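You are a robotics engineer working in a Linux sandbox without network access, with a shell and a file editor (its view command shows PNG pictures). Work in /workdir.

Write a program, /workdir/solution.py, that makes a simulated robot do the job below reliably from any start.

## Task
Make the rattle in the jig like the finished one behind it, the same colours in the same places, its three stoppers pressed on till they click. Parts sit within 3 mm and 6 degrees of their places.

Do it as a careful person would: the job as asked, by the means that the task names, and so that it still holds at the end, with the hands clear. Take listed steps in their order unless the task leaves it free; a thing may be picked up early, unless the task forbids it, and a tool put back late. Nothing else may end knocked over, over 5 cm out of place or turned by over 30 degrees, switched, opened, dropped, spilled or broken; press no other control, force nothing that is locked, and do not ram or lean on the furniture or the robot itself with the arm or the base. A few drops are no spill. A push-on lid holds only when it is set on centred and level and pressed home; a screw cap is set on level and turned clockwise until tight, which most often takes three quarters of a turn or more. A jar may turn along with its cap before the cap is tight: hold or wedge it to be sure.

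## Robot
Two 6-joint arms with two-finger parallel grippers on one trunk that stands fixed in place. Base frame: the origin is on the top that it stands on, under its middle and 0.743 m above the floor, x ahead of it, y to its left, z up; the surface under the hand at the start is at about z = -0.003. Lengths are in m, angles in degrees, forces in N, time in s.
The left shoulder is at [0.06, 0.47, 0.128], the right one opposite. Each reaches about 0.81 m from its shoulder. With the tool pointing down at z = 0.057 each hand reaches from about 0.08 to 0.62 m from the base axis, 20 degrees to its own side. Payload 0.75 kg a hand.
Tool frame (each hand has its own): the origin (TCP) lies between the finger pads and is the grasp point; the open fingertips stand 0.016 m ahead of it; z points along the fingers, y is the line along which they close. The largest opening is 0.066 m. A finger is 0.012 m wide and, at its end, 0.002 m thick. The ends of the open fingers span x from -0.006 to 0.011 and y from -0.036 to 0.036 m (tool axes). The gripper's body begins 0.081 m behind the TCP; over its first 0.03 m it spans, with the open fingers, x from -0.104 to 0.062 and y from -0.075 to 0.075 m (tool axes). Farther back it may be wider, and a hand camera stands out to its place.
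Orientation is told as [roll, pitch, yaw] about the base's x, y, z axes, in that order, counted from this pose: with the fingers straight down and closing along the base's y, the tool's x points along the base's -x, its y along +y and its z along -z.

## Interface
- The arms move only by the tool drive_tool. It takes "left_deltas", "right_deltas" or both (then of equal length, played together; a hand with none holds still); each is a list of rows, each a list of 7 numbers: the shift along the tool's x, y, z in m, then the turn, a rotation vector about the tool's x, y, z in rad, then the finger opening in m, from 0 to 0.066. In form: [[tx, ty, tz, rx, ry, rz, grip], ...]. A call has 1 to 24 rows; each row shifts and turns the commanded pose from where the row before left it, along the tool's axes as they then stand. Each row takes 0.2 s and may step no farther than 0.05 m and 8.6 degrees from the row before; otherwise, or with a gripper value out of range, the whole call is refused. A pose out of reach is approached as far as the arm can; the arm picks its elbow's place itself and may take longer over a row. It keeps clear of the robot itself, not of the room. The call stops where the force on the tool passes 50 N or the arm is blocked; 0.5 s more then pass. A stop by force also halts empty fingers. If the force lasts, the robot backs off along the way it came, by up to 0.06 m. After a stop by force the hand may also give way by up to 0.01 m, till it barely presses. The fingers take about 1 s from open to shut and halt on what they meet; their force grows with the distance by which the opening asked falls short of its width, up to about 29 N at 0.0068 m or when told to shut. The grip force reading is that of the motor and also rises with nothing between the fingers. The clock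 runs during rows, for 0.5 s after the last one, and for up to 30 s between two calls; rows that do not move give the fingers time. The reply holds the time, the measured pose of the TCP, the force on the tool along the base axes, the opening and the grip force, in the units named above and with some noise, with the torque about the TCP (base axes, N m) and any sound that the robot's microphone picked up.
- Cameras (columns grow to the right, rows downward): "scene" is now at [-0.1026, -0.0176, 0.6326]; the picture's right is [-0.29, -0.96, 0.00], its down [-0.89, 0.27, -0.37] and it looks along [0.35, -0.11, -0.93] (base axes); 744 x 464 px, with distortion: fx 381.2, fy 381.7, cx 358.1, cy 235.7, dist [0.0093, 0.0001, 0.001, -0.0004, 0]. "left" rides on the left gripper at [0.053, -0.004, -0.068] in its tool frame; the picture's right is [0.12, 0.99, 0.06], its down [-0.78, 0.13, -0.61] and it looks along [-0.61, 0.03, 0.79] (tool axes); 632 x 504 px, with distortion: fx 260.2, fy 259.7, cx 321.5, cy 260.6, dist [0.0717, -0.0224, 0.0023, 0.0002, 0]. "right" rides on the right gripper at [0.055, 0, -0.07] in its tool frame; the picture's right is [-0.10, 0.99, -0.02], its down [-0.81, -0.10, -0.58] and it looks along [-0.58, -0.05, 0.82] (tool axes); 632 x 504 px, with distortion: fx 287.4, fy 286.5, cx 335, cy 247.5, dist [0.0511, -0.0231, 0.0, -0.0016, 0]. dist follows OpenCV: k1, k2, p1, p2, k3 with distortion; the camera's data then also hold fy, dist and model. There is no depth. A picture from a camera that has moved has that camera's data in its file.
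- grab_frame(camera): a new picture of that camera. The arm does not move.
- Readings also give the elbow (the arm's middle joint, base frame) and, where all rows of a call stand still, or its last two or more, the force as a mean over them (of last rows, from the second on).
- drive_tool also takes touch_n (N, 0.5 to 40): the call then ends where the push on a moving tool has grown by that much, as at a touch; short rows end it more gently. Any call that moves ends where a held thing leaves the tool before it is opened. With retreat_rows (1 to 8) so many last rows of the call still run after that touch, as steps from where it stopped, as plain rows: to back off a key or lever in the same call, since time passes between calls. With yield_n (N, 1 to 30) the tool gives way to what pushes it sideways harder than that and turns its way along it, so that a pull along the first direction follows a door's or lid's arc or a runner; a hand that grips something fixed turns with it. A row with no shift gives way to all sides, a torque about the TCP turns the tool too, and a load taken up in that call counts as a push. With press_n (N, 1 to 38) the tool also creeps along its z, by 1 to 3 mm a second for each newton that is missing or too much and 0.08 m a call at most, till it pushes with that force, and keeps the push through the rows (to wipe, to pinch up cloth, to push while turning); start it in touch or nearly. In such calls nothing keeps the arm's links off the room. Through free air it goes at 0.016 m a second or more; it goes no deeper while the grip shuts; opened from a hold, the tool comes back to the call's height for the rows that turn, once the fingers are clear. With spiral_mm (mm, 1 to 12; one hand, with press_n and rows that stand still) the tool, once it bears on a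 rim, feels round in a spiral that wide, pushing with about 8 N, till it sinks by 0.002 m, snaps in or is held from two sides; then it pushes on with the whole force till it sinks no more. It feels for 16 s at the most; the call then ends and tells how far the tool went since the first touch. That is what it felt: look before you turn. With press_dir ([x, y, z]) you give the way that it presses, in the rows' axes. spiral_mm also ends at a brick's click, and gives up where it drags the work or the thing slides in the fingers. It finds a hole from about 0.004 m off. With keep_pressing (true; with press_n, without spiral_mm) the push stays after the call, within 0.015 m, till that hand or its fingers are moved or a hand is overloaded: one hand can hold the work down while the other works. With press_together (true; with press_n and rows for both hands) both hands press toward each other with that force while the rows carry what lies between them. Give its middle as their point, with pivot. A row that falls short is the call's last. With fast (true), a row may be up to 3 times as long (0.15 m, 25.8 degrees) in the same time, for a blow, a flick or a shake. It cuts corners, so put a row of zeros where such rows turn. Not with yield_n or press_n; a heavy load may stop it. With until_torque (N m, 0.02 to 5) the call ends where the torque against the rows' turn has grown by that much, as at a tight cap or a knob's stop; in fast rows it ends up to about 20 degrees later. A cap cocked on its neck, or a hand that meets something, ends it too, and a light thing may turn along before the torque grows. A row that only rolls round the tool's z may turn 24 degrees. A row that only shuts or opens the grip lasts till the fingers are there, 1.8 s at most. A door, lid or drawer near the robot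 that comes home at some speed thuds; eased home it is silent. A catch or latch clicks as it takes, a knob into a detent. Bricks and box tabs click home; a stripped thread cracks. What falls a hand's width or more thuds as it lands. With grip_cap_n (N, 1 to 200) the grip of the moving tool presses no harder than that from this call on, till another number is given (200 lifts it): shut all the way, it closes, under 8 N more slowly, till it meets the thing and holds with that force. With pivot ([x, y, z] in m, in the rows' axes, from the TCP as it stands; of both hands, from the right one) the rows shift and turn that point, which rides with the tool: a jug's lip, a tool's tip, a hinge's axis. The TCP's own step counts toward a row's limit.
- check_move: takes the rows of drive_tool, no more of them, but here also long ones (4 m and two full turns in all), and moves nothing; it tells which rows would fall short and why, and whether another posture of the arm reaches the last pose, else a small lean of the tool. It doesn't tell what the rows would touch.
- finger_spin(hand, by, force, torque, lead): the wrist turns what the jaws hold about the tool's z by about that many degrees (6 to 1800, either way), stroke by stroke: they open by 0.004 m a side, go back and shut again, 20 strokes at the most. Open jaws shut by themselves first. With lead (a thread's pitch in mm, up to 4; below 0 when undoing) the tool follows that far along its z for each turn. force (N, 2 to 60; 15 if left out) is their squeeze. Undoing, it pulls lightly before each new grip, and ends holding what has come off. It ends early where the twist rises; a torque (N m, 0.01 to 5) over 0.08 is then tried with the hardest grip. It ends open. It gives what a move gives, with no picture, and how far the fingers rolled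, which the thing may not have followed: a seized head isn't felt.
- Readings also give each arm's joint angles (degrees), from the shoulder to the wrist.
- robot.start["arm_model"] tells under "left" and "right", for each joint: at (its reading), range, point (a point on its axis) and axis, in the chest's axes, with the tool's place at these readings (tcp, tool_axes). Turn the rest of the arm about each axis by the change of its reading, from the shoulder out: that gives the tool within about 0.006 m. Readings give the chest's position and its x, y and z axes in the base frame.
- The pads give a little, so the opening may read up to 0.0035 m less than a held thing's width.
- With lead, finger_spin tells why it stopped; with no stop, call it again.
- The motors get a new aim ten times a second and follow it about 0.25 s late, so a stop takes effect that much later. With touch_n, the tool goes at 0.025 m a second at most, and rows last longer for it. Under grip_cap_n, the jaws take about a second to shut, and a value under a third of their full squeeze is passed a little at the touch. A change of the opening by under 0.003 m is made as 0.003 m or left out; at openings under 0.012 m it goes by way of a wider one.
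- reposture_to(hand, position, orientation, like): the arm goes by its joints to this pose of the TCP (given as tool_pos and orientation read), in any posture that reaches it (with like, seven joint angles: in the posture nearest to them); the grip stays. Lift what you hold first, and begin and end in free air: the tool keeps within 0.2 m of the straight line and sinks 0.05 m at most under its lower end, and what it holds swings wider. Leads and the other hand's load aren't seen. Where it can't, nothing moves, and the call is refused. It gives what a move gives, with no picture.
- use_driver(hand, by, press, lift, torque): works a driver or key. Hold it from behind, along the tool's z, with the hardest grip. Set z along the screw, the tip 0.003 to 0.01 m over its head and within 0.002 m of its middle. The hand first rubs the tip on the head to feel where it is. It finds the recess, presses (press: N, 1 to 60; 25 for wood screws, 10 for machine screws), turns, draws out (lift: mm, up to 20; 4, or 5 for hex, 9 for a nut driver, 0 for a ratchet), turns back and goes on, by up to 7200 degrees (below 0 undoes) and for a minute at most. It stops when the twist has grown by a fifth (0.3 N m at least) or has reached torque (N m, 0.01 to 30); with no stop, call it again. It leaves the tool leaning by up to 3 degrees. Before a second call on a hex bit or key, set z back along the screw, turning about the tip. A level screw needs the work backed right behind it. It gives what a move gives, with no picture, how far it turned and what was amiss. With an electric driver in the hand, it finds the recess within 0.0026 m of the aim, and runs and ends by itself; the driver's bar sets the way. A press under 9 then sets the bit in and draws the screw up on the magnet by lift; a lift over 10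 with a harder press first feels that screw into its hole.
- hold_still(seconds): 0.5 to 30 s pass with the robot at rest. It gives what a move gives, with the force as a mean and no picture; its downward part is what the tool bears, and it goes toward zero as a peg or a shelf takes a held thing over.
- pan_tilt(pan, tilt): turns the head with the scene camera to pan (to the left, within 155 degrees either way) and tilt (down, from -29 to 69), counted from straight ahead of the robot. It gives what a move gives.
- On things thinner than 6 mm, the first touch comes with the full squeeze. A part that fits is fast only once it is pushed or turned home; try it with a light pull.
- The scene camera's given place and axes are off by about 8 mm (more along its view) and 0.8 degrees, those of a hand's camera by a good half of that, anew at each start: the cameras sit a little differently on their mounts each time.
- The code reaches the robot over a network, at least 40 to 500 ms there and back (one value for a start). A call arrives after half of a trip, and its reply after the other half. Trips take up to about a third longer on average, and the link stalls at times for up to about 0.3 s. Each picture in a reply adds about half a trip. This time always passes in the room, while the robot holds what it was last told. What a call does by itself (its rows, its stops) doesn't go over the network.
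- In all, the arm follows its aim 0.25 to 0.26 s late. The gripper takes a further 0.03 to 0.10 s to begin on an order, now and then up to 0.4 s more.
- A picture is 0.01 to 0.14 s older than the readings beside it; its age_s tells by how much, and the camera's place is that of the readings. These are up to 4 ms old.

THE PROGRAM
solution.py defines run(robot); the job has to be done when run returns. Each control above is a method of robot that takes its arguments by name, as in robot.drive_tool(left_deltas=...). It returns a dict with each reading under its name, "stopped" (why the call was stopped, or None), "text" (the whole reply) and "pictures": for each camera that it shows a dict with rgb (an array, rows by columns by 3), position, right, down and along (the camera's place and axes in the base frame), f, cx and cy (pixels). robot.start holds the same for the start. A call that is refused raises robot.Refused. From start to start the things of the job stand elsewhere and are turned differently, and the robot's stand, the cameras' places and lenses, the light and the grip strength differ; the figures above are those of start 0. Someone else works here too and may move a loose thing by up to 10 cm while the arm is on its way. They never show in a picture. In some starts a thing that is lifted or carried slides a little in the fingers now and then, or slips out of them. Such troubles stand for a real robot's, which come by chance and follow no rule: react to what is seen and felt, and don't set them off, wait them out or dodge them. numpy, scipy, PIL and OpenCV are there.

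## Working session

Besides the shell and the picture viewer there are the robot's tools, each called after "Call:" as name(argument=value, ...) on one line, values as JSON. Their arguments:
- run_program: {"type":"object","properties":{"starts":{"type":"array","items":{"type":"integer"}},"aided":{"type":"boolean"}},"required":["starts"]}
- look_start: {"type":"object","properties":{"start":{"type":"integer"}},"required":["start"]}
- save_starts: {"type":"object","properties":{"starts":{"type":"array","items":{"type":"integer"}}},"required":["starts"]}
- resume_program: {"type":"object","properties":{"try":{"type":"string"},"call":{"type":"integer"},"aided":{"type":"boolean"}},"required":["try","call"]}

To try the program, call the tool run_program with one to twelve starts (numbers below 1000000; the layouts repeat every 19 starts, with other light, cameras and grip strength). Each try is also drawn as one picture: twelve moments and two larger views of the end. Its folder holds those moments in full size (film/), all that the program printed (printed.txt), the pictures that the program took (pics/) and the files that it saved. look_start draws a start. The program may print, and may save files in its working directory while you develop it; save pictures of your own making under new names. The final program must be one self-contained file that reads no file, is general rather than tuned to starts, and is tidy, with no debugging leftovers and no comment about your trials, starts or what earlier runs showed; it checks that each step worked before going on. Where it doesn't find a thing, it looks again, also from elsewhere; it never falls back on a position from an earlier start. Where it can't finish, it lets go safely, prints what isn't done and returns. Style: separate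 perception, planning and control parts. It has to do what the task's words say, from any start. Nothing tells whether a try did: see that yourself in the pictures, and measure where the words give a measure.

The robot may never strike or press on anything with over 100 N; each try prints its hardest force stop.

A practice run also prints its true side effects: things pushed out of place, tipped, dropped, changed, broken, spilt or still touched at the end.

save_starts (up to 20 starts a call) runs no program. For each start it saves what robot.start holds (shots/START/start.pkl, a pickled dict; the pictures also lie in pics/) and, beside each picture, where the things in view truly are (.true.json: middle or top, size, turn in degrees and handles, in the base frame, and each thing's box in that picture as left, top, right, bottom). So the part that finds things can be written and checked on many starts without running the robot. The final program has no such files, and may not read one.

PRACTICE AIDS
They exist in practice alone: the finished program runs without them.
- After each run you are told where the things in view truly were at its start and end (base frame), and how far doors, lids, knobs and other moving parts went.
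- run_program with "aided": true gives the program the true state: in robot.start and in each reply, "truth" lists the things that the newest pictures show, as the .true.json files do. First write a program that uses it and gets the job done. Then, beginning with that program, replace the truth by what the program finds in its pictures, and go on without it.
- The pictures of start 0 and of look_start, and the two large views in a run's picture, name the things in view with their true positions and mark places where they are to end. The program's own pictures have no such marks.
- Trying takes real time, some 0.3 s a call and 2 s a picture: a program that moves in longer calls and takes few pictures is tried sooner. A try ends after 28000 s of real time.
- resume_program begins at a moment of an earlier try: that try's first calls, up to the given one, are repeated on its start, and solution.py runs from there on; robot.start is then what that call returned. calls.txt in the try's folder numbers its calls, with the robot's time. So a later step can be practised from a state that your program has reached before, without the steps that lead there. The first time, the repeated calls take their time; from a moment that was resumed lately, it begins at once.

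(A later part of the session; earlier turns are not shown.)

View /workdir/dev/v.png

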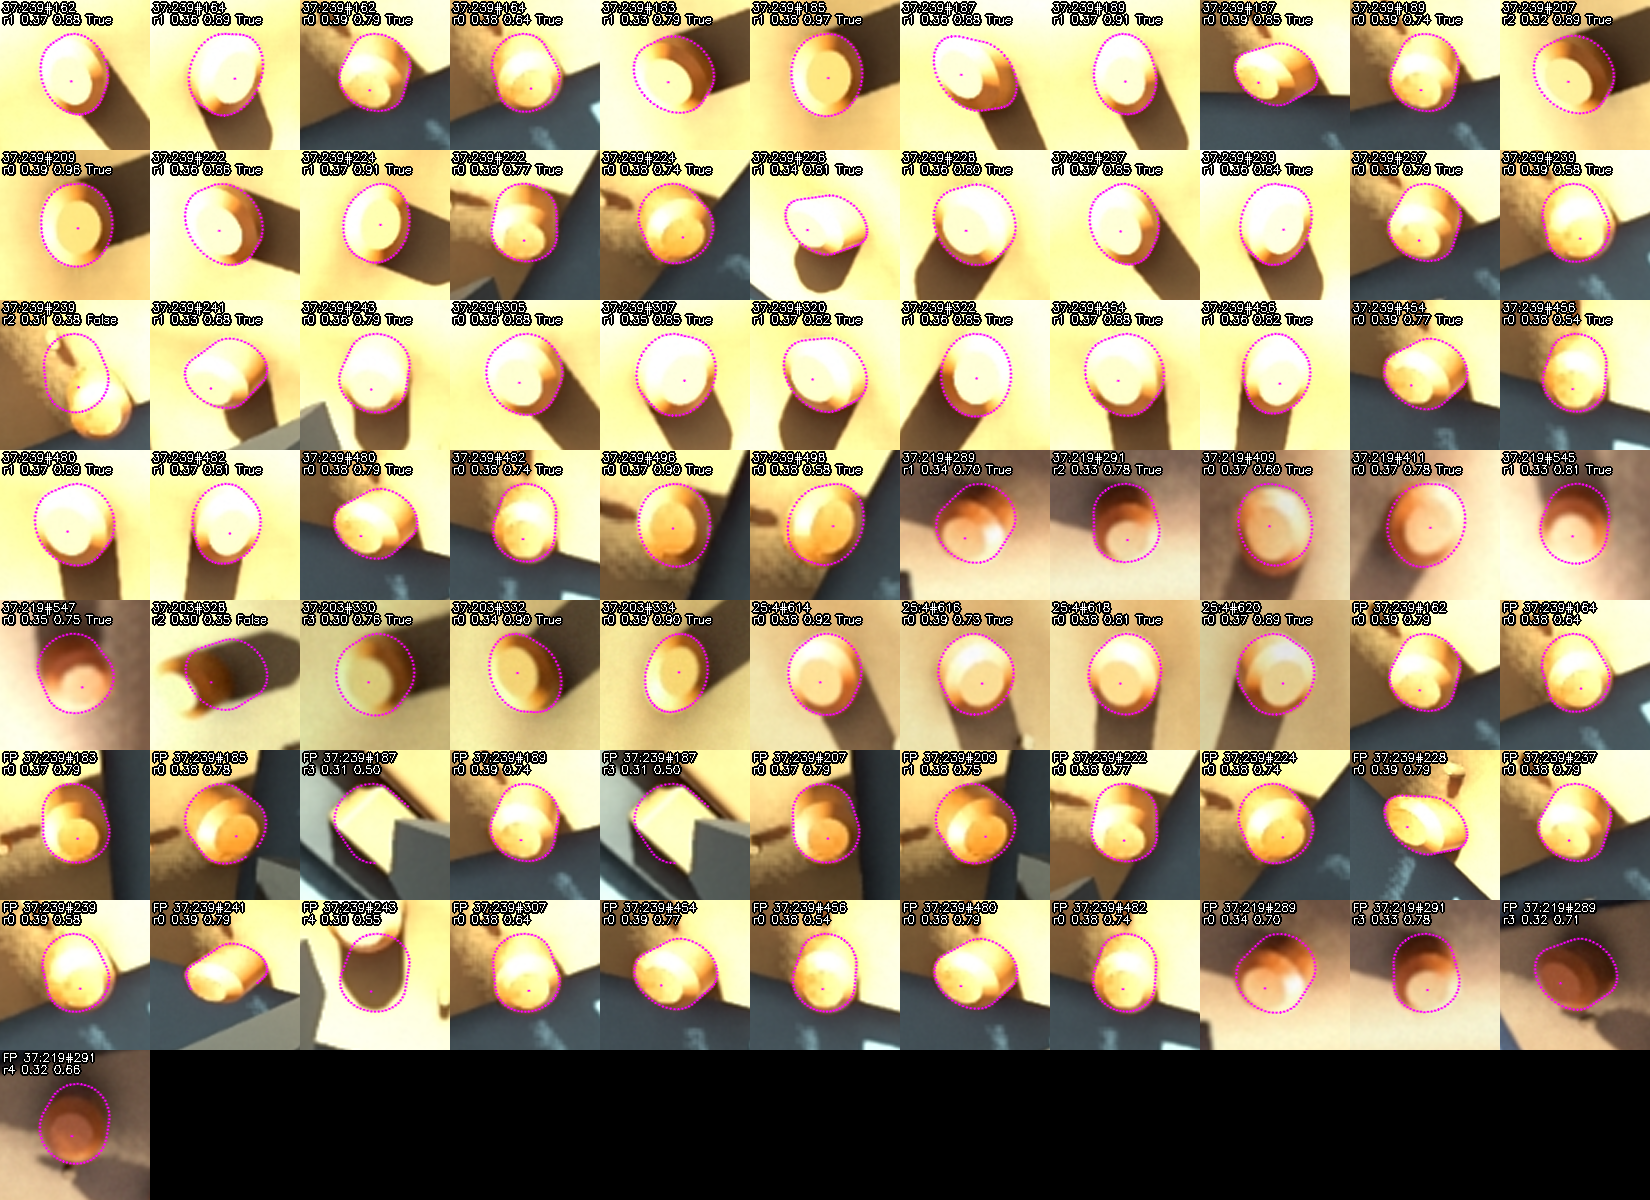

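```bash
cd /workdir && wc -l src/* && cat dev/build.py
```

```text
  142 src/10_geometry.py
  111 src/20_things.py
  184 src/30_views.py
  247 src/32_jig.py
  212 src/34_parts.py
  161 src/36_bench.py
  242 src/40_planning.py
  149 src/50_control.py
  426 src/60_job.py
 1874 total
import sys,glob,os
os.chdir('/workdir')
src='\n\n'.join(open(f).read() for f in sorted(glob.glob('src/*.py')))
open('dev/S.py','w').write(src)
if len(sys.argv)>1:
    extra=''.join('\n\n'+open(f'dev/{a}.py').read() for a in sys.argv[1:] if a!='final')
    open('solution.py','w').write(src+extra)
print(src.count('\n'),'lines')
```

```bash
cd /workdir && cat src/60_job*
```

```text
# ======================================================================================
# The job
# ======================================================================================

SQUEEZES = {CAP: (6, 12), BEAD: (20,), STOPPER: (20,)}  # newtons, in stages
LIGHT_GRIP = 3
PINCH = (200, 4)  # hard, to shut against the table's friction, then light, lest the cone be squeezed out


class GiveUp(Exception):
    """The job cannot be finished."""


class Assembler:
    def __init__(self, robot):
        start = robot.start
        kinematics = {side: Kinematics(start["arm_model"][side], start["chest position"]) for side in SIDES}
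        brackets = {side: invert(read_pose(start, side)) @ View(side, start["pictures"][side]).nominal
                    for side in SIDES}
        self.robot = robot
        self.calibration = Calibration(kinematics, brackets)
        self.bench = Bench(self.calibration)
        self.planner = Planner(self.bench)
        self.arms = {side: Arm(robot, side, self.calibration) for side in SIDES}
        self.parked = set()
        self.arm = self.arms["right"]
        self.held = None  # the part in the working hand, in the tool's frame
        self.passed = None  # a part that has just been laid on the handle
        self.unchecked = False  # whether a part has been at a pin since that pin was last looked at
        self.setbacks = 0
        self.pattern = None

    @property
    def variation(self):
        """An angle that changes with each setback, so that a step is not tried the same way again."""
        return (0, 35, -35, 70, -70)[self.setbacks % 5] * DEG

    @property
    def standard(self):
        """How much of the jig's outline a first fit must meet; less after a setback, for the light may be poor."""
        return 0.6 - 0.05 * self.setbacks

    # ---- moving about

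    def go(self, poses, width=None):
        """Take the working arm to one of the first of these poses to which there is a clear path."""
        arm = self.arm
        width = arm.width if width is None else width
        for pose in itertools.compress(poses, (rank < 4 or rank % 7 == 0 for rank in range(60))):
            path = self.planner.route(arm.side, arm.pose, pose, max(width, arm.opening))
            if path is not None:
                self.parked.discard(arm.side)
                arm.width = min(width, MAX_OPENING)
                arm.follow(path)
                return pose
        raise NoWay(f"the {arm.side} arm has no clear way")

    def park(self, *sides):
        for side in sorted(set(sides) - self.parked):
            self.arm = self.arms[side]
            self.go(self.planner.parkings(side))
            self.parked.add(side)

    def work_with(self, side):
        self.park(*set(SIDES) - {side})
        self.arm = self.arms[side]
        return self.arm

    def hand_view(self, point, yaw, height, behind, aside=0.0):
        """A view of a point by the working hand, or None if the hand cannot get there."""
        try:
            self.go(self.planner.viewpoints(self.arm.side, point, yaw, height, behind, aside), MAX_OPENING)
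        except NoWay:
            return None
        return self.arm.look()

    def head_view(self, pan=0.0, tilt=60.0):
        self.robot.pan_tilt(pan=pan, tilt=tilt)
        view = View("scene", self.robot.grab_frame(camera="scene")["pictures"]["scene"])
        self.calibration.place(view)
        return view

    # ---- getting ready

    def find_jig_and_stand(self):
        for side, arm in self.arms.items():
            arm.anchor()
            raised = shifted(arm.pose, UP * np.clip(0.22 - arm.pose[2, 3], 0, 0.02))
            drawn_in = self.planner.drawn_in(side, self.planner.bearing(side, raised[:3, 3]))
            arm.follow(self.planner.swing(side, raised, drawn_in, 0)[1:])
        for pan, tilt in HEAD_POSES:
            view = self.head_view(pan, tilt)
            if self.calibration.find_jig(view, self.standard) and self.bench.find_stand(view):
                return True
        self.setbacks += 1
        return False

    def calibrate(self, side):
        """Show a hand's camera the jig from several sides."""
        self.work_with(side)
        calibration = self.calibration
        near, far = (0.09, 0.0) if side == self.planner.threading_side() else (-0.09, -0.03)
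        views, fitted, before = [], 0, (calibration.state, calibration.covariance)
        for x, swerve, height in ((near, 0, 0.22), (far, 60, 0.18), (near, 120, 0.18),
                                  (near, -60, 0.18), (far, -100, 0.18), (far, 30, 0.25),
                                  (near, -30, 0.25), (near, 90, 0.2), (far, 0, 0.18)):
            point = apply(calibration.jig(), [x, 0, PADDLE_TOP])
            yaw = self.planner.bearing(side, point) + swerve * DEG + self.variation
            view = self.hand_view(point, yaw, height, height / 4)
            if view is not None:
                views.append(view)
                fitted += calibration.track_jig(view, self.standard, first=fitted == 0) is not None
            if fitted >= 5:
                break
        if fitted >= 4 and calibration.learn_from_fingers(views):
            return True
        calibration.state, calibration.covariance = before
        self.setbacks += 1
        return False

    def read_pattern(self):
        """Read the finished rattle's colours till two views agree."""
        self.work_with(self.planner.threading_side())
        readings = []
        for swerve, behind in ((0, 0.18), (12, 0.18), (-12, 0.18), (0, 0.22), (25, 0.22), (-25, 0.22), (0, 0.26)):
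            stand = self.bench.stand
            point = apply(stand @ ON_STAND, [PIN_X[1], 0, SEATS[1]])
            view = self.hand_view(point, heading(stand[:, 1]) + swerve * DEG, 0.55 * behind, behind)
            self.pattern = self.bench.read_pattern(view) if view and self.bench.find_stand(view) else None
            if self.pattern and self.pattern in readings:
                return True
            readings.append(self.pattern)
        return False

    def survey(self, pan=0.0, tilt=60.0):
        """Look over the whole table with the head camera; tells whether parts may lie on it."""
        self.park(*SIDES)
        view = self.head_view(pan, tilt)
        self.calibration.learn_from_jig(view)
        self.bench.find_boards(view)
        self.bench.spot_parts(view)
        return bool(self.bench.parts)

    # ---- finding a part

    def inspect(self, point, height=0.135):
        """Look at a place from two sides; gives the parts that are seen there."""
        self.work_with(self.planner.side_for(point))
        yaw = self.planner.bearing(self.arm.side, point) + self.variation
        views = [self.hand_view(point, yaw, height, height / 5, aside) for aside in (-0.03, 0.03)]
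        return self.bench.examine(views, point) if all(views) else []

    def follow_leads(self, colour):
        """Visit the places where the map has a part of this colour; gives the first that is there, or None."""
        for _ in range(8):
            leads = [part for part in self.bench.parts if part.colour == colour]
            if not leads:
                break
            lead = max(leads, key=lambda part: part.score)
            for part in sorted(self.inspect(lead.centre), key=lambda part: length(part.centre - lead.centre)):
                if (part.colour == colour and length(part.centre - lead.centre) < 0.03
                        and self.planner.side_for(part.centre, self.arm.side) == self.arm.side):
                    return part
            lead.score -= 0.4
            self.bench.parts = [part for part in self.bench.parts if part is not lead] + [lead] * int(lead.score > 3)
            self.setbacks += 1
        return None

    def find(self, colour):
        """A loose part of this colour, with the hand that is to take it at work."""
        if self.passed is not None:
            part, self.passed = self.passed, None
            self.work_with(self.planner.threading_side())
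            return part
        searches = [functools.partial(self.survey, *angles) for angles in HEAD_POSES]
        searches += [functools.partial(self.inspect, point, 0.18) for point in self.planner.sweep(SHAPES[colour])]
        for search in searches:
            part = self.follow_leads(colour)
            if part is not None:
                part.score = JUST_HANDLED
                return part
            self.bench.missing = colour
            search()
        raise GiveUp(f"no {colour} {SHAPES[colour].name} was found")

    # ---- handling a part

    def sight(self, part, search):
        """The part as the working hand sees it now."""
        view = self.arm.look()
        if self.planner.on_rest(part.centre):
            self.calibration.learn_from_jig(view.without([part.points], 10))
        part = refit(view, part, np.radians([2, 2, 8]), 1.2 * MM, search)
        if part is None:
            raise Mishap("the part is no longer where it was")
        return part

    def approach(self, part):
        """Bring the open fingers over a part; gives the grasp that they are set for."""
        for rough in (False, True):
            for grasp in self.planner.grasps(self.arm.side, part, facing(self.arm.pose) + self.variation, rough)[:16:2]:
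                try:
                    self.go([backed_off(grasp.pose, 22 * MM)], grasp.opening)
                    return grasp
                except NoWay:
                    continue
        raise Mishap("there is no room for the fingers")

    def straddle(self, part, grasp):
        """Lower the open fingers around a part, evenly on both sides; gives the part as last seen."""
        arm, planner = self.arm, self.planner

        def pose_for(seen):
            return shifted(grasp.pose, planner.grip_point(seen) - planner.grip_point(part))

        near = self.sight(part, 8 * MM)
        arm.settle(backed_off(pose_for(near), 15 * MM), 1 * MM, 3 * MM)
        arm.glide(shifted(pose_for(near), -UP * 6 * MM * grasp.pinch), 4 * MM)
        for _ in range(4):
            near = self.sight(near, 4 * MM)
            miss = apply(invert(arm.pose) @ pose_for(near), PAD) - PAD
            if grasp.pinch or (abs(miss) < np.array([1.5, 0.7 if part.shape is CAP else 1.2, 1.5]) * MM).all():
                break
            arm.settle(pose_for(near), 0.7 * MM, 1.3 * MM)
        return near

    def pick(self, part):
        arm = self.arm
        grasp = self.approach(part)
        near = self.straddle(part, grasp)
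        for squeeze in PINCH if grasp.pinch else SQUEEZES[part.shape]:
            arm.set_width(2 * part.radius - 7 * MM, squeeze)
            if abs(arm.opening - 2 * part.radius) > (5 if grasp.pinch or grasp.rough else 2.7) * MM:
                raise Mishap("the fingers have not closed squarely on the part")
        held = near.seen_in(invert(arm.pose))
        held.pose[1, 3] = 0
        if held.shape is BEAD and held.axis[2] > 0:
            held.pose = held.pose @ frame(turn(y=np.pi))
        self.held = held
        self.bench.parts.remove(part)
        arm.rise(0.04 if grasp.pinch else 0.03)
        self.check_held()

    def check_held(self):
        """See how the held part sits in the fingers; gives the view with that part hidden."""
        view = self.arm.look()
        part = refit(view, self.held.seen_in(view.tool), 4 * DEG, 0.7 * MM, 6 * MM)
        if part is None or not self.arm.gripping:
            raise Mishap("the part does not sit in the fingers")
        self.held = part.seen_in(invert(view.tool))
        return view.without([part.points])

    def let_go(self):
        self.arm.set_width(2 * self.held.radius + 12 * MM)
        self.held = None
        self.arm.rise(0.025)

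    def lay(self, poses, drag=0.0):
        """Lay the held part down with the hand in one of these poses.

        With a drag, the hand comes down on a slant, from so far ahead to so far behind. A bottle top
        that is lightly held on its edge then catches on the table and swings top side up.
        """
        arm, held = self.arm, self.held
        low = shifted(self.go(shifted(pose, UP * 0.02) for pose in poses), -UP * 0.02)
        ahead = drag * unit(held.seen_in(low).axis * [1, 1, 0])
        arm.settle(shifted(low, ahead + UP * (8 * MM + drag / 3)), 1.5 * MM + drag / 8, 3 * MM)
        if drag:
            arm.set_width(arm.width, LIGHT_GRIP)
        arm.glide(shifted(low, -ahead), 4 * MM)
        arm.settle(shifted(low, -ahead), 2.5 * MM + drag / 4, 1.5 * MM)
        dropped = shifted(arm.pose @ held.pose, UP * (low - arm.pose)[2, 3])
        self.bench.parts.append(Thing(held.colour, dropped, JUST_HANDLED, np.eye(3) * (3 * MM) ** 2))
        self.let_go()

    def set_down(self):
        """Leave the held part upright for the threading hand: a bottle top on the handle, else on the table."""
        planner, side, held, rest = self.planner, self.arm.side, self.held, self.bench.rest
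        taken = any(part.score > SEEN_TWICE and planner.on_rest(part.centre) for part in self.bench.parts)
        if held.shape is CAP and held.axis[2] < -np.cos(40 * DEG) and not taken:
            along = rest[:3, 0] * np.sign(rest[:3, 0] @ (rest[:3, 3] - planner.shoulder(side)))
            self.lay(planner.carries(side, held, rest[:3, 3], heading(along), 20 * DEG))
            self.passed = self.bench.parts[-1]
        elif held.shape is CAP and held.axis[2] > 0.3:
            self.lay(planner.on_edge(side, held), DRAG)
        else:
            self.lay(planner.on_table(side, held))

    def recover(self):
        """After a mishap: empty the hand and raise it. A part that it has lost is sought under it first."""
        arm, held = self.arm, self.held
        if held is not None and arm.gripping:
            arm.rise()
            self.set_down()
            return
        self.held = None
        under_hand = [*apply(arm.pose, PAD)[:2], self.calibration.table + 10 * MM]
        arm.set_width(arm.width + 18 * MM * arm.closed)
        arm.rise()
        if held is not None:
            self.survey()
            self.bench.missing = held.colour
            self.bench.parts.append(Thing(held.colour, frame(origin=under_hand), JUST_HANDLED))

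    # ---- at the jig

    def find_stick(self, view):
        stick = self.calibration.track_jig(view)
        if stick is None:
            raise Mishap("the jig is not in view")
        return stick

    def aim(self, pin):
        """The tool's pose in which the mouth of the held part's hole meets the pin's tip, by a new view."""
        tip = apply(self.find_stick(self.check_held()), [PIN_X[pin], 0, PIN_TOP])
        mouth = self.held.centre + self.held.axis * self.held.half * (1 if self.held.shape is CAP else -1)
        return frame(self.arm.pose[:3, :3], tip) @ frame(origin=-mouth)

    def thread(self, pin):
        """Bring the held part over a pin and down on it."""
        arm, jig = self.arm, self.calibration.jig()
        point = apply(jig, [PIN_X[pin], 8 * MM, PIN_TOP]) + UP * 0.018
        self.go(self.planner.carries(arm.side, self.held, point, heading(jig[:, 1]), 4 * DEG))
        goal = self.aim(pin)
        arm.clicked, self.unchecked = False, True
        for _ in range(4):
            arm.glide(shifted(goal, UP * 11 * MM))
            arm.settle(shifted(goal, UP * 3 * MM), 1.5 * MM, 1.5 * MM)
            goal = self.aim(pin)
            arm.settle(shifted(goal, UP * 3 * MM), 0.6 * MM, 2 * MM)
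            arm.glide(shifted(goal, -UP * 10 * MM), 2 * MM)
            goal = goal if arm.clicked else self.aim(pin)
            miss = (goal - arm.pose)[:3, 3]
            if arm.clicked or (miss[2] > 4.5 * MM and length(miss[:2]) < 4.5 * MM):
                self.let_go()
                return
            arm.rise(max(miss[2], 0) + 3 * MM)
        raise Mishap("the part does not go on the pin")

    def seated(self, colour, pin, needed):
        """Whether a part of this colour shows so much of its outline in the next place on a pin."""
        arm = self.work_with(self.planner.threading_side())
        jig, place = self.calibration.jig(), seat(pin, self.calibration.filled[pin])
        point = (jig @ place)[:3, 3]
        others = (self.hand_view(point, heading(jig[:, 1]) + swerve, 0.13, 0.04) for swerve in (0.4, -0.4))
        for view in filter(None, itertools.chain([arm.look()], others)):
            stick = self.calibration.track_jig(view) if length(view.pose[:3, 3] - point) < 0.22 else None
            if stick is not None:
                expected = Thing(colour, stick @ place)
                part = refit(view, expected, 3 * DEG, [0.7 * MM, 0.7 * MM, 4 * MM], 5 * MM, needed)
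                if (part and length(part.centre - expected.centre) < 5 * MM
                        and not (part.shape is BEAD and mere_ring(view, part))):
                    return True
        return False

    def mount(self, colour, pin):
        """Take a part one stage on, to the threading hand or onto the pin; tells whether it is seated."""
        doubtful = self.unchecked
        if not doubtful:
            self.pick(self.find(colour))
            if self.arm.side != self.planner.threading_side() or self.held.axis[2] > -np.cos(26 * DEG):
                self.set_down()
                return False
            self.thread(pin)
        seated, self.unchecked = self.seated(colour, pin, 0.7 if doubtful else 0.35), False
        self.calibration.filled[pin] += seated
        return seated

    def press_home(self, pin):
        """Press the stopper on a pin with both fingertips; tells whether it has clicked."""
        arm = self.arm
        if not arm.clicked:
            arm.set_width(4.5 * MM)
            top = apply(self.find_stick(arm.look()) @ seat(pin, 3), UP * (STOPPER.half + 1.5 * MM))
            poses = [hand_pose(top, facing(arm.pose), own=TIP), frame(arm.pose[:3, :3], top) @ frame(origin=-TIP)]
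            pose = poses[0] if self.planner.reaches(arm.side, poses[0], 0.03) else poses[1]
            arm.settle(shifted(pose, UP * 4 * MM), 0.8 * MM, 2 * MM)
            arm.glide(shifted(pose, -UP * 3 * MM), 2 * MM)
            arm.press()
            arm.rise(0.02)
        return arm.clicked

    # ---- the whole job

    def insist(self, failure, step, *arguments, times=3):
        """Repeat a step till it tells that it has worked, and put the hand in order after each mishap."""
        self.setbacks, upset = 0, False
        for _ in range(times):
            try:
                if upset:
                    self.recover()
                upset = False
                if step(*arguments):
                    return
            except Mishap:
                self.setbacks, upset = self.setbacks + 1, True
        raise GiveUp(failure)

    def assemble(self):
        self.insist("the jig and the finished rattle were not found", self.find_jig_and_stand)
        for side in sorted(SIDES, key=lambda side: side != self.planner.threading_side()):
            self.insist(f"the {side} hand's camera could not be calibrated", self.calibrate, side)
        self.insist("the finished rattle's colours could not be read", self.read_pattern)
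        self.insist("the table could not be looked over", self.survey)
        for layer, pin in itertools.product(range(4), range(3)):
            colour, self.bench.missing = self.pattern[pin][layer], None
            failure = f"the {colour} {LAYERS[layer].name} did not get onto pin {pin + 1}"
            self.insist(failure, self.mount, colour, pin, times=20)
            if LAYERS[layer] is STOPPER:
                self.insist(f"the stopper on pin {pin + 1} did not click", self.press_home, pin, times=6)

    def withdraw(self):
        """Leave both hands empty and clear of the work."""
        if self.held is not None or self.arm.closed:
            self.recover()
        self.park(*SIDES)
        return True


def run(robot):
    job = Assembler(robot)
    for stage in (job.assemble, functools.partial(job.insist, "the hands could not be drawn back", job.withdraw)):
        try:
            stage()
        except (GiveUp, robot.Refused) as failure:
            print(f"Not done: {failure}. The three pins hold {job.calibration.filled} of their 4 parts each.")
```

```bash
cd /workdir && cat src/20_things.py src/30_views.py
```

```text
# ======================================================================================
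# The shapes of things
# ======================================================================================

# The jig's frame: x from the handle to the far pin, y toward the finished rattle, z from the
# table. The jig, the boards and the parts share one scale factor, which is measured.
PIN_X = np.array([-21.0, 44.0, 109.0]) * MM
PIN_RADIUS = 2.0 * MM
PIN_TOP = 63.2 * MM
PADDLE_TOP = 22.0 * MM
PLATE = np.array([[-158, -44.6, 0], [158, 44.6, 10.1]]) * MM
RAILS = np.array([[[-35.4, -35.7, 10.1], [123.5, -22.7, 18.9]], [[-35.4, 22.7, 10.1], [123.5, 35.7, 18.9]],
                  [[135, -21.8, 10.1], [147.4, 21.8, 18.9]], [[-148.2, -21.8, 10.1], [-135, 21.8, 18.9]]]) * MM
STICK = np.array([[[-44.5, -22.7, 10.1], [135, 22.7, 22]], [[-135, -13, 10.1], [-44.5, 13, 22]]]) * MM
PINS = np.array([[[x - PIN_RADIUS, -PIN_RADIUS, PADDLE_TOP], [x + PIN_RADIUS, PIN_RADIUS, PIN_TOP]]
                 for x in PIN_X])
REST = np.array([-66 * MM, 0, PADDLE_TOP])  # a bottle top that lies here overhangs the handle on both sides
SCREWS = np.array([[x, y, 11.0] for x in (-145.6, 145.6) for y in (-35.0, 35.0)]) * MM
SCREW_RADIUS = 3.7 * MM
BOARD = np.array([[-90, -60, 0], [90, 60, 12]]) * MM
BOARD_PEGS = np.array([[x, y, 12] for x in (-60, 0, 60) for y in (-30, 30)]) * MM


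class Shape:
    """A convex body around its origin; ring is the radius of a white ring on its top."""

    def __init__(self, name, points, ring=None):
        self.name, self.points, self.ring = name, points, ring
        self.radius, self.half = points[:, 0].max(), points[:, 2].max()


def lathed(*rings):
    return np.vstack([circle(radius * MM, height * MM) for radius, height in rings])


CAP = Shape("bottle top", lathed((15.4, -3.25), (13.3, 3.25)), ring=9.85 * MM)
BEAD = Shape("bead", lathed((7.1, -8), (8.6, -4), (8.6, 4), (7.1, 8)))
STOPPER = Shape("stopper", lathed((7.9, -8), (8, 4.6), (5, 8)))
SHAPES = {"red": CAP, "yellow": CAP, "green": CAP, "white": BEAD, "black": BEAD, "blue": BEAD,
          "orange": STOPPER, "wood": Shape("board", corners(BOARD))}
STOPPER_RIMS = np.array([[5, 8], [8, 4.6]]) * MM  # the radius and the height of its top's two edges
COLOURS = list(SHAPES)[:7]
PIN = lathed((2.0, 22.0), (2.0, 60.7), (0.8, 63.2))
LAYERS = (CAP, BEAD, CAP, STOPPER)
SEATS = np.array([25.25, 36.5, 42.1, 62.8]) * MM  # the heights of the layers' middles

# The finished rattle leans back on its stand; the stand's frame lies on the table under it.
STAND = np.array([[[-172, -46, 0], [172, 66, 92]], [[-162, -28, 0], [162, 72, 156]]]) * MM
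BEYOND_STAND = np.array([[-2000, 200, 0], [2000, 2000, 2000]]) * MM  # the hands keep out of it
ON_STAND = frame(turn(x=-20 * DEG), [0, 0, 109 * MM]) @ frame(origin=[0, 0, -40.5 * MM])


def shape_of(look):
    """The shape that goes with a colour, or with a way in which it may look, such as "shaded white"."""
    return SHAPES[look.split()[-1]]


@dataclass(eq=False)
class Thing:
    """A part or a board. Its pose holds the scale, and its z runs from foot to top."""

    colour: str
    pose: np.ndarray
    score: float = 0.0
    spread: np.ndarray = field(default_factory=lambda: np.zeros((3, 3)))  # the covariance of its place

    @property
    def shape(self):
        return shape_of(self.colour)

    @property
    def centre(self):
        return self.pose[:3, 3]

    @property
    def axis(self):
        return unit(self.pose[:3, 2])

    @property
    def radius(self):
        return self.shape.radius * length(self.pose[:3, 0])

    @property
    def half(self):
        return self.shape.half * length(self.pose[:3, 0])

    @property
    def points(self):
        return apply(self.pose, self.shape.points)

    def seen_in(self, pose):
        """The same thing in another frame, in which the present one has this pose."""
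        return Thing(self.colour, pose @ self.pose, self.score, pose[:3, :3] @ self.spread @ pose[:3, :3].T)


# A finger in the tool's frame, with y counted outward from its gripping face.
MAX_OPENING = 0.066
TIP_Z = 16.0 * MM
TIP_FRONT = np.array([7.8 * MM, 0.0, TIP_Z])
TIP_BACK = np.array([-2.3 * MM, 0.0, TIP_Z])
TIP_OUTER = TIP_FRONT + [0.0, 1.4 * MM, 0.0]
BACK_EDGE = np.array([-0.159, 0.0, -1.0])
OUTER_EDGE = np.array([0.266, 0.260, -1.0])
BLADE = np.array([TIP_FRONT, TIP_BACK, TIP_OUTER, TIP_BACK + 0.085 * BACK_EDGE,
                  TIP_OUTER + 0.075 * OUTER_EDGE])
KNUCKLE = corners(np.array([[-10, 4, -62], [22, 36, -26]]) * MM)

# The robot's fixed parts, in the base frame: the arms' plates and housings, and the head's post.
ROBOT = np.array([[[-205, 360, 0], [170, 580, 12]], [[-190, 395, 0], [135, 545, 110]],
                  [[-205, -580, 0], [170, -360, 12]], [[-190, -545, 0], [135, -395, 110]],
                  [[-52, -52, 0], [52, 52, 50]], [[-110, -32, 0], [34, 32, 400]]]) * MM
# ======================================================================================
# Perception: pictures and edge fitting
# ======================================================================================


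class View:
    """A picture with its lens; pose is the best known place of its camera."""

    def __init__(self, name, picture):
        self.name = name
        self.rgb = np.asarray(picture["rgb"], np.float32)
        self.focal = np.array([picture["f"], picture.get("fy", picture["f"])])
        self.centre = np.array([picture["cx"], picture["cy"]])
        self.distortion = np.array(picture.get("dist", np.zeros(5)), float)
        axes = np.transpose([picture["right"], picture["down"], picture["along"]])
        self.nominal = frame(Rotation.from_matrix(axes).as_matrix(), picture["position"])
        self.pose = self.nominal
        self.hidden = np.zeros(self.rgb.shape[:2], np.uint8)
        self.joints = self.tool = self.opening = None
        self.cache = {}

    def pixels(self, points):
        """Where points given in the camera's frame appear."""
        flat = points[..., :2] / np.maximum(points[..., 2:], 0.01)
        x, y = np.moveaxis(np.clip(flat, -2, 2), -1, 0)
        k1, k2, p1, p2, k3 = self.distortion
        r2 = np.minimum(x * x + y * y, 2.5)
        gain = 1 + r2 * (k1 + r2 * (k2 + r2 * k3))
        skew = np.stack([2 * p1 * x * y + p2 * (r2 + 2 * x * x), 2 * p2 * x * y + p1 * (r2 + 2 * y * y)], -1)
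        return (flat * gain[..., None] + skew) * self.focal + self.centre

    def project(self, points):
        """Where points given in the base frame appear."""
        return self.pixels(apply(invert(self.pose), points))

    def sample(self, pixels, image=None):
        image = self.rgb if image is None else image
        grid = np.asarray(pixels, np.float32).reshape(len(pixels), -1, 2)
        values = cv2.remap(image, grid, None, cv2.INTER_LINEAR, borderMode=cv2.BORDER_REPLICATE)
        return values.reshape(pixels.shape[:-1] + image.shape[2:])

    def shows(self, pixels):
        """Which pixels lie well inside the picture and are not hidden."""
        inside = (pixels > 4).all(-1) & (pixels < np.array(self.hidden.shape[::-1]) - 5).all(-1)
        central = length((pixels - self.centre) / self.focal) < 1.4
        return inside & central & (self.sample(pixels, self.hidden) == 0)

    def hide(self, points, margin=3):
        """Mark the picture of a convex body as of no use."""
        points = apply(invert(self.pose), points)
        front, behind = points[points[:, 2] > 0.01][:, None], points[points[:, 2] <= 0.01]
        cut = front + (behind - front) * (front[..., 2:] - 0.01) / (front - behind)[..., 2:]
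        if len(front):
            hull = cv2.convexHull(np.round(self.pixels(np.vstack([*front, *cut]))).astype(np.int32))
            cv2.fillConvexPoly(self.hidden, hull, 255)
            cv2.polylines(self.hidden, [hull], True, 255, 2 * margin + 1)

    def without(self, bodies, margin=3):
        """A copy of this view in which more convex bodies are hidden."""
        other = object.__new__(View)
        other.__dict__.update(self.__dict__, hidden=self.hidden.copy())
        for points in bodies:
            other.hide(points, margin)
        return other


def warmth(colours):
    """Positive on wood, near zero on grey, negative on the table."""
    return (colours[..., 0] - colours[..., 2]) / (colours[..., 0] + colours[..., 2] + 20)


def brightness(colours):
    return np.log(colours.mean(-1) + 12)


def glare(colours):
    """Near 1 where the sun bleaches a warm colour."""
    return (colours[..., 0] / 255) ** 4


def tones(colours):
    """Colours on a scale on which a step shows alike in the shade and in the glare."""
    return np.log(colours + 30) + (colours / 255) ** 6


def chroma(colours):
    """Red against green and green against blue: much the same in light and in shade."""
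    return (colours[..., :2] - colours[..., 1:]) / (colours[..., :2] + colours[..., 1:] + 16)


def silhouette(points, eye, count):
    """Evenly spread points on the outline of a convex body that is seen from the eye."""
    rays = (points - eye) @ turn_between(-UP, unit(points.mean(0) - eye))
    flat = rays[:, :2] / rays[:, 2:]
    order = cv2.convexHull(flat.astype(np.float32), returnPoints=False)[:, 0]
    order = np.r_[order, order[0]]
    way = np.r_[0, np.cumsum(length(np.diff(flat[order], axis=0)))]
    return np.stack([np.interp(np.arange(count) / count * way[-1], way, values) for values in points[order].T], 1)


def outward_normals(to_pixels, points, tangents, outward):
    """The unit normals of an outline in the picture."""
    here = to_pixels(points)
    normals = unit((to_pixels(points + 1e-4 * tangents) - here)[:, ::-1] * [-1, 1])
    return normals * np.sign(((to_pixels(points + 1e-4 * outward) - here) * normals).sum(1))[:, None]


def profiles(view, pixels, normals, reach):
    """The colours along each normal, pixel by pixel."""
    lines = pixels[:, None] + normals[:, None] * np.arange(-reach, reach + 1)[:, None]
    along = (normals[:, ::-1] * [-1, 1])[:, None]
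    return sum(view.sample(lines + side * along) for side in (-1, 0, 1)) / 3


def summit(values, peak):
    """The place of each row's peak, to a fraction of a column."""
    before, top, after = (values[np.arange(len(peak)), peak + k] for k in (-1, 0, 1))
    return peak + np.clip(0.5 * (after - before) / np.maximum(2 * top - before - after, 1e-3), -1, 1)


def find_edges(view, pixels, normals, reach, inwardness, any_step=0.0):
    """Search along each normal for the step from inside to outside: its place and its strength."""
    colours = profiles(view, pixels, normals, reach + 3)
    level, logs = (uniform_filter1d(values, 3, 1) for values in (inwardness(colours), tones(colours)))
    drop = level[:, 1:-5] - level[:, 5:-1] + any_step * length(logs[:, 2:-4] - logs[:, 4:-2])
    best = (drop * np.exp(-0.35 * np.linspace(-1, 1, 2 * reach + 1) ** 2)).argmax(1)
    rows = np.arange(len(best))
    slope = length(colours[:, 2:] - colours[:, :-2])
    peak = best + 1 + slope[rows[:, None], best[:, None] + [1, 2, 3]].argmax(1)
    return pixels + normals * (summit(slope, peak) - reach - 2)[:, None], drop[rows, best]


def find_ridges(view, pixels, normals, reach):
    """Search along each normal for a thin white line: its place and its strength, which is NaN in full glare."""
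    level = uniform_filter1d(profiles(view, pixels, normals, reach + 4).min(-1), 3, 1)
    ridge = level[:, 3:-3] - (level[:, :-6] + level[:, 6:]) / 2
    peak = 1 + ridge[:, 1:-1].argmax(1)
    before, top, after = (level[np.arange(len(peak)), peak + k] for k in (0, 3, 6))
    beside = np.maximum(before, after)
    strength = np.where(beside < 248, (top - beside) / np.minimum(beside + 30, 285 - beside), np.nan)
    return pixels + normals * (summit(ridge, peak) - reach - 1)[:, None], strength


def solve(residuals, values, mean, covariance, tolerance, rounds=3):
    """Robust least squares with a Gaussian prior: the best values and their covariance."""
    prior = invert(covariance)
    for _ in range(rounds):
        errors = residuals(values)
        slopes = np.stack([residuals(values + step) - errors for step in 1e-6 * np.eye(len(values))], 1) / 1e-6
        change = np.zeros(len(values))
        for _ in range(4):
            weighted = slopes.T / (1 + ((errors + slopes @ change) / tolerance) ** 2)
            information = weighted @ slopes + prior
            change = -np.linalg.solve(information, weighted @ errors + prior @ (values - mean))
        values = values + change
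    return values, invert(information)


@dataclass
class Fit:
    values: np.ndarray
    covariance: np.ndarray
    matched: int = 0
    tried: int = 1

    @property
    def quality(self):
        return self.matched / self.tried


def fit_outline(measure, values, mean, covariance, reaches):
    """Fit a model to edges that are sought ever closer to it.

    measure(values, reach) gives the number of edge points sought and a function that tells, for
    any values, by how many pixels the model misses those that were found.
    """
    fit = Fit(values, covariance)
    for reach in reaches:
        tried, residuals = measure(fit.values, reach)
        if tried < 8:
            return Fit(values, covariance)
        best, spread = solve(residuals, fit.values, mean, covariance, max(0.6, reach / 4), rounds=2)
        fit = Fit(best, spread, int((abs(residuals(best)) < 1.0).sum()), tried)
    return fit
```

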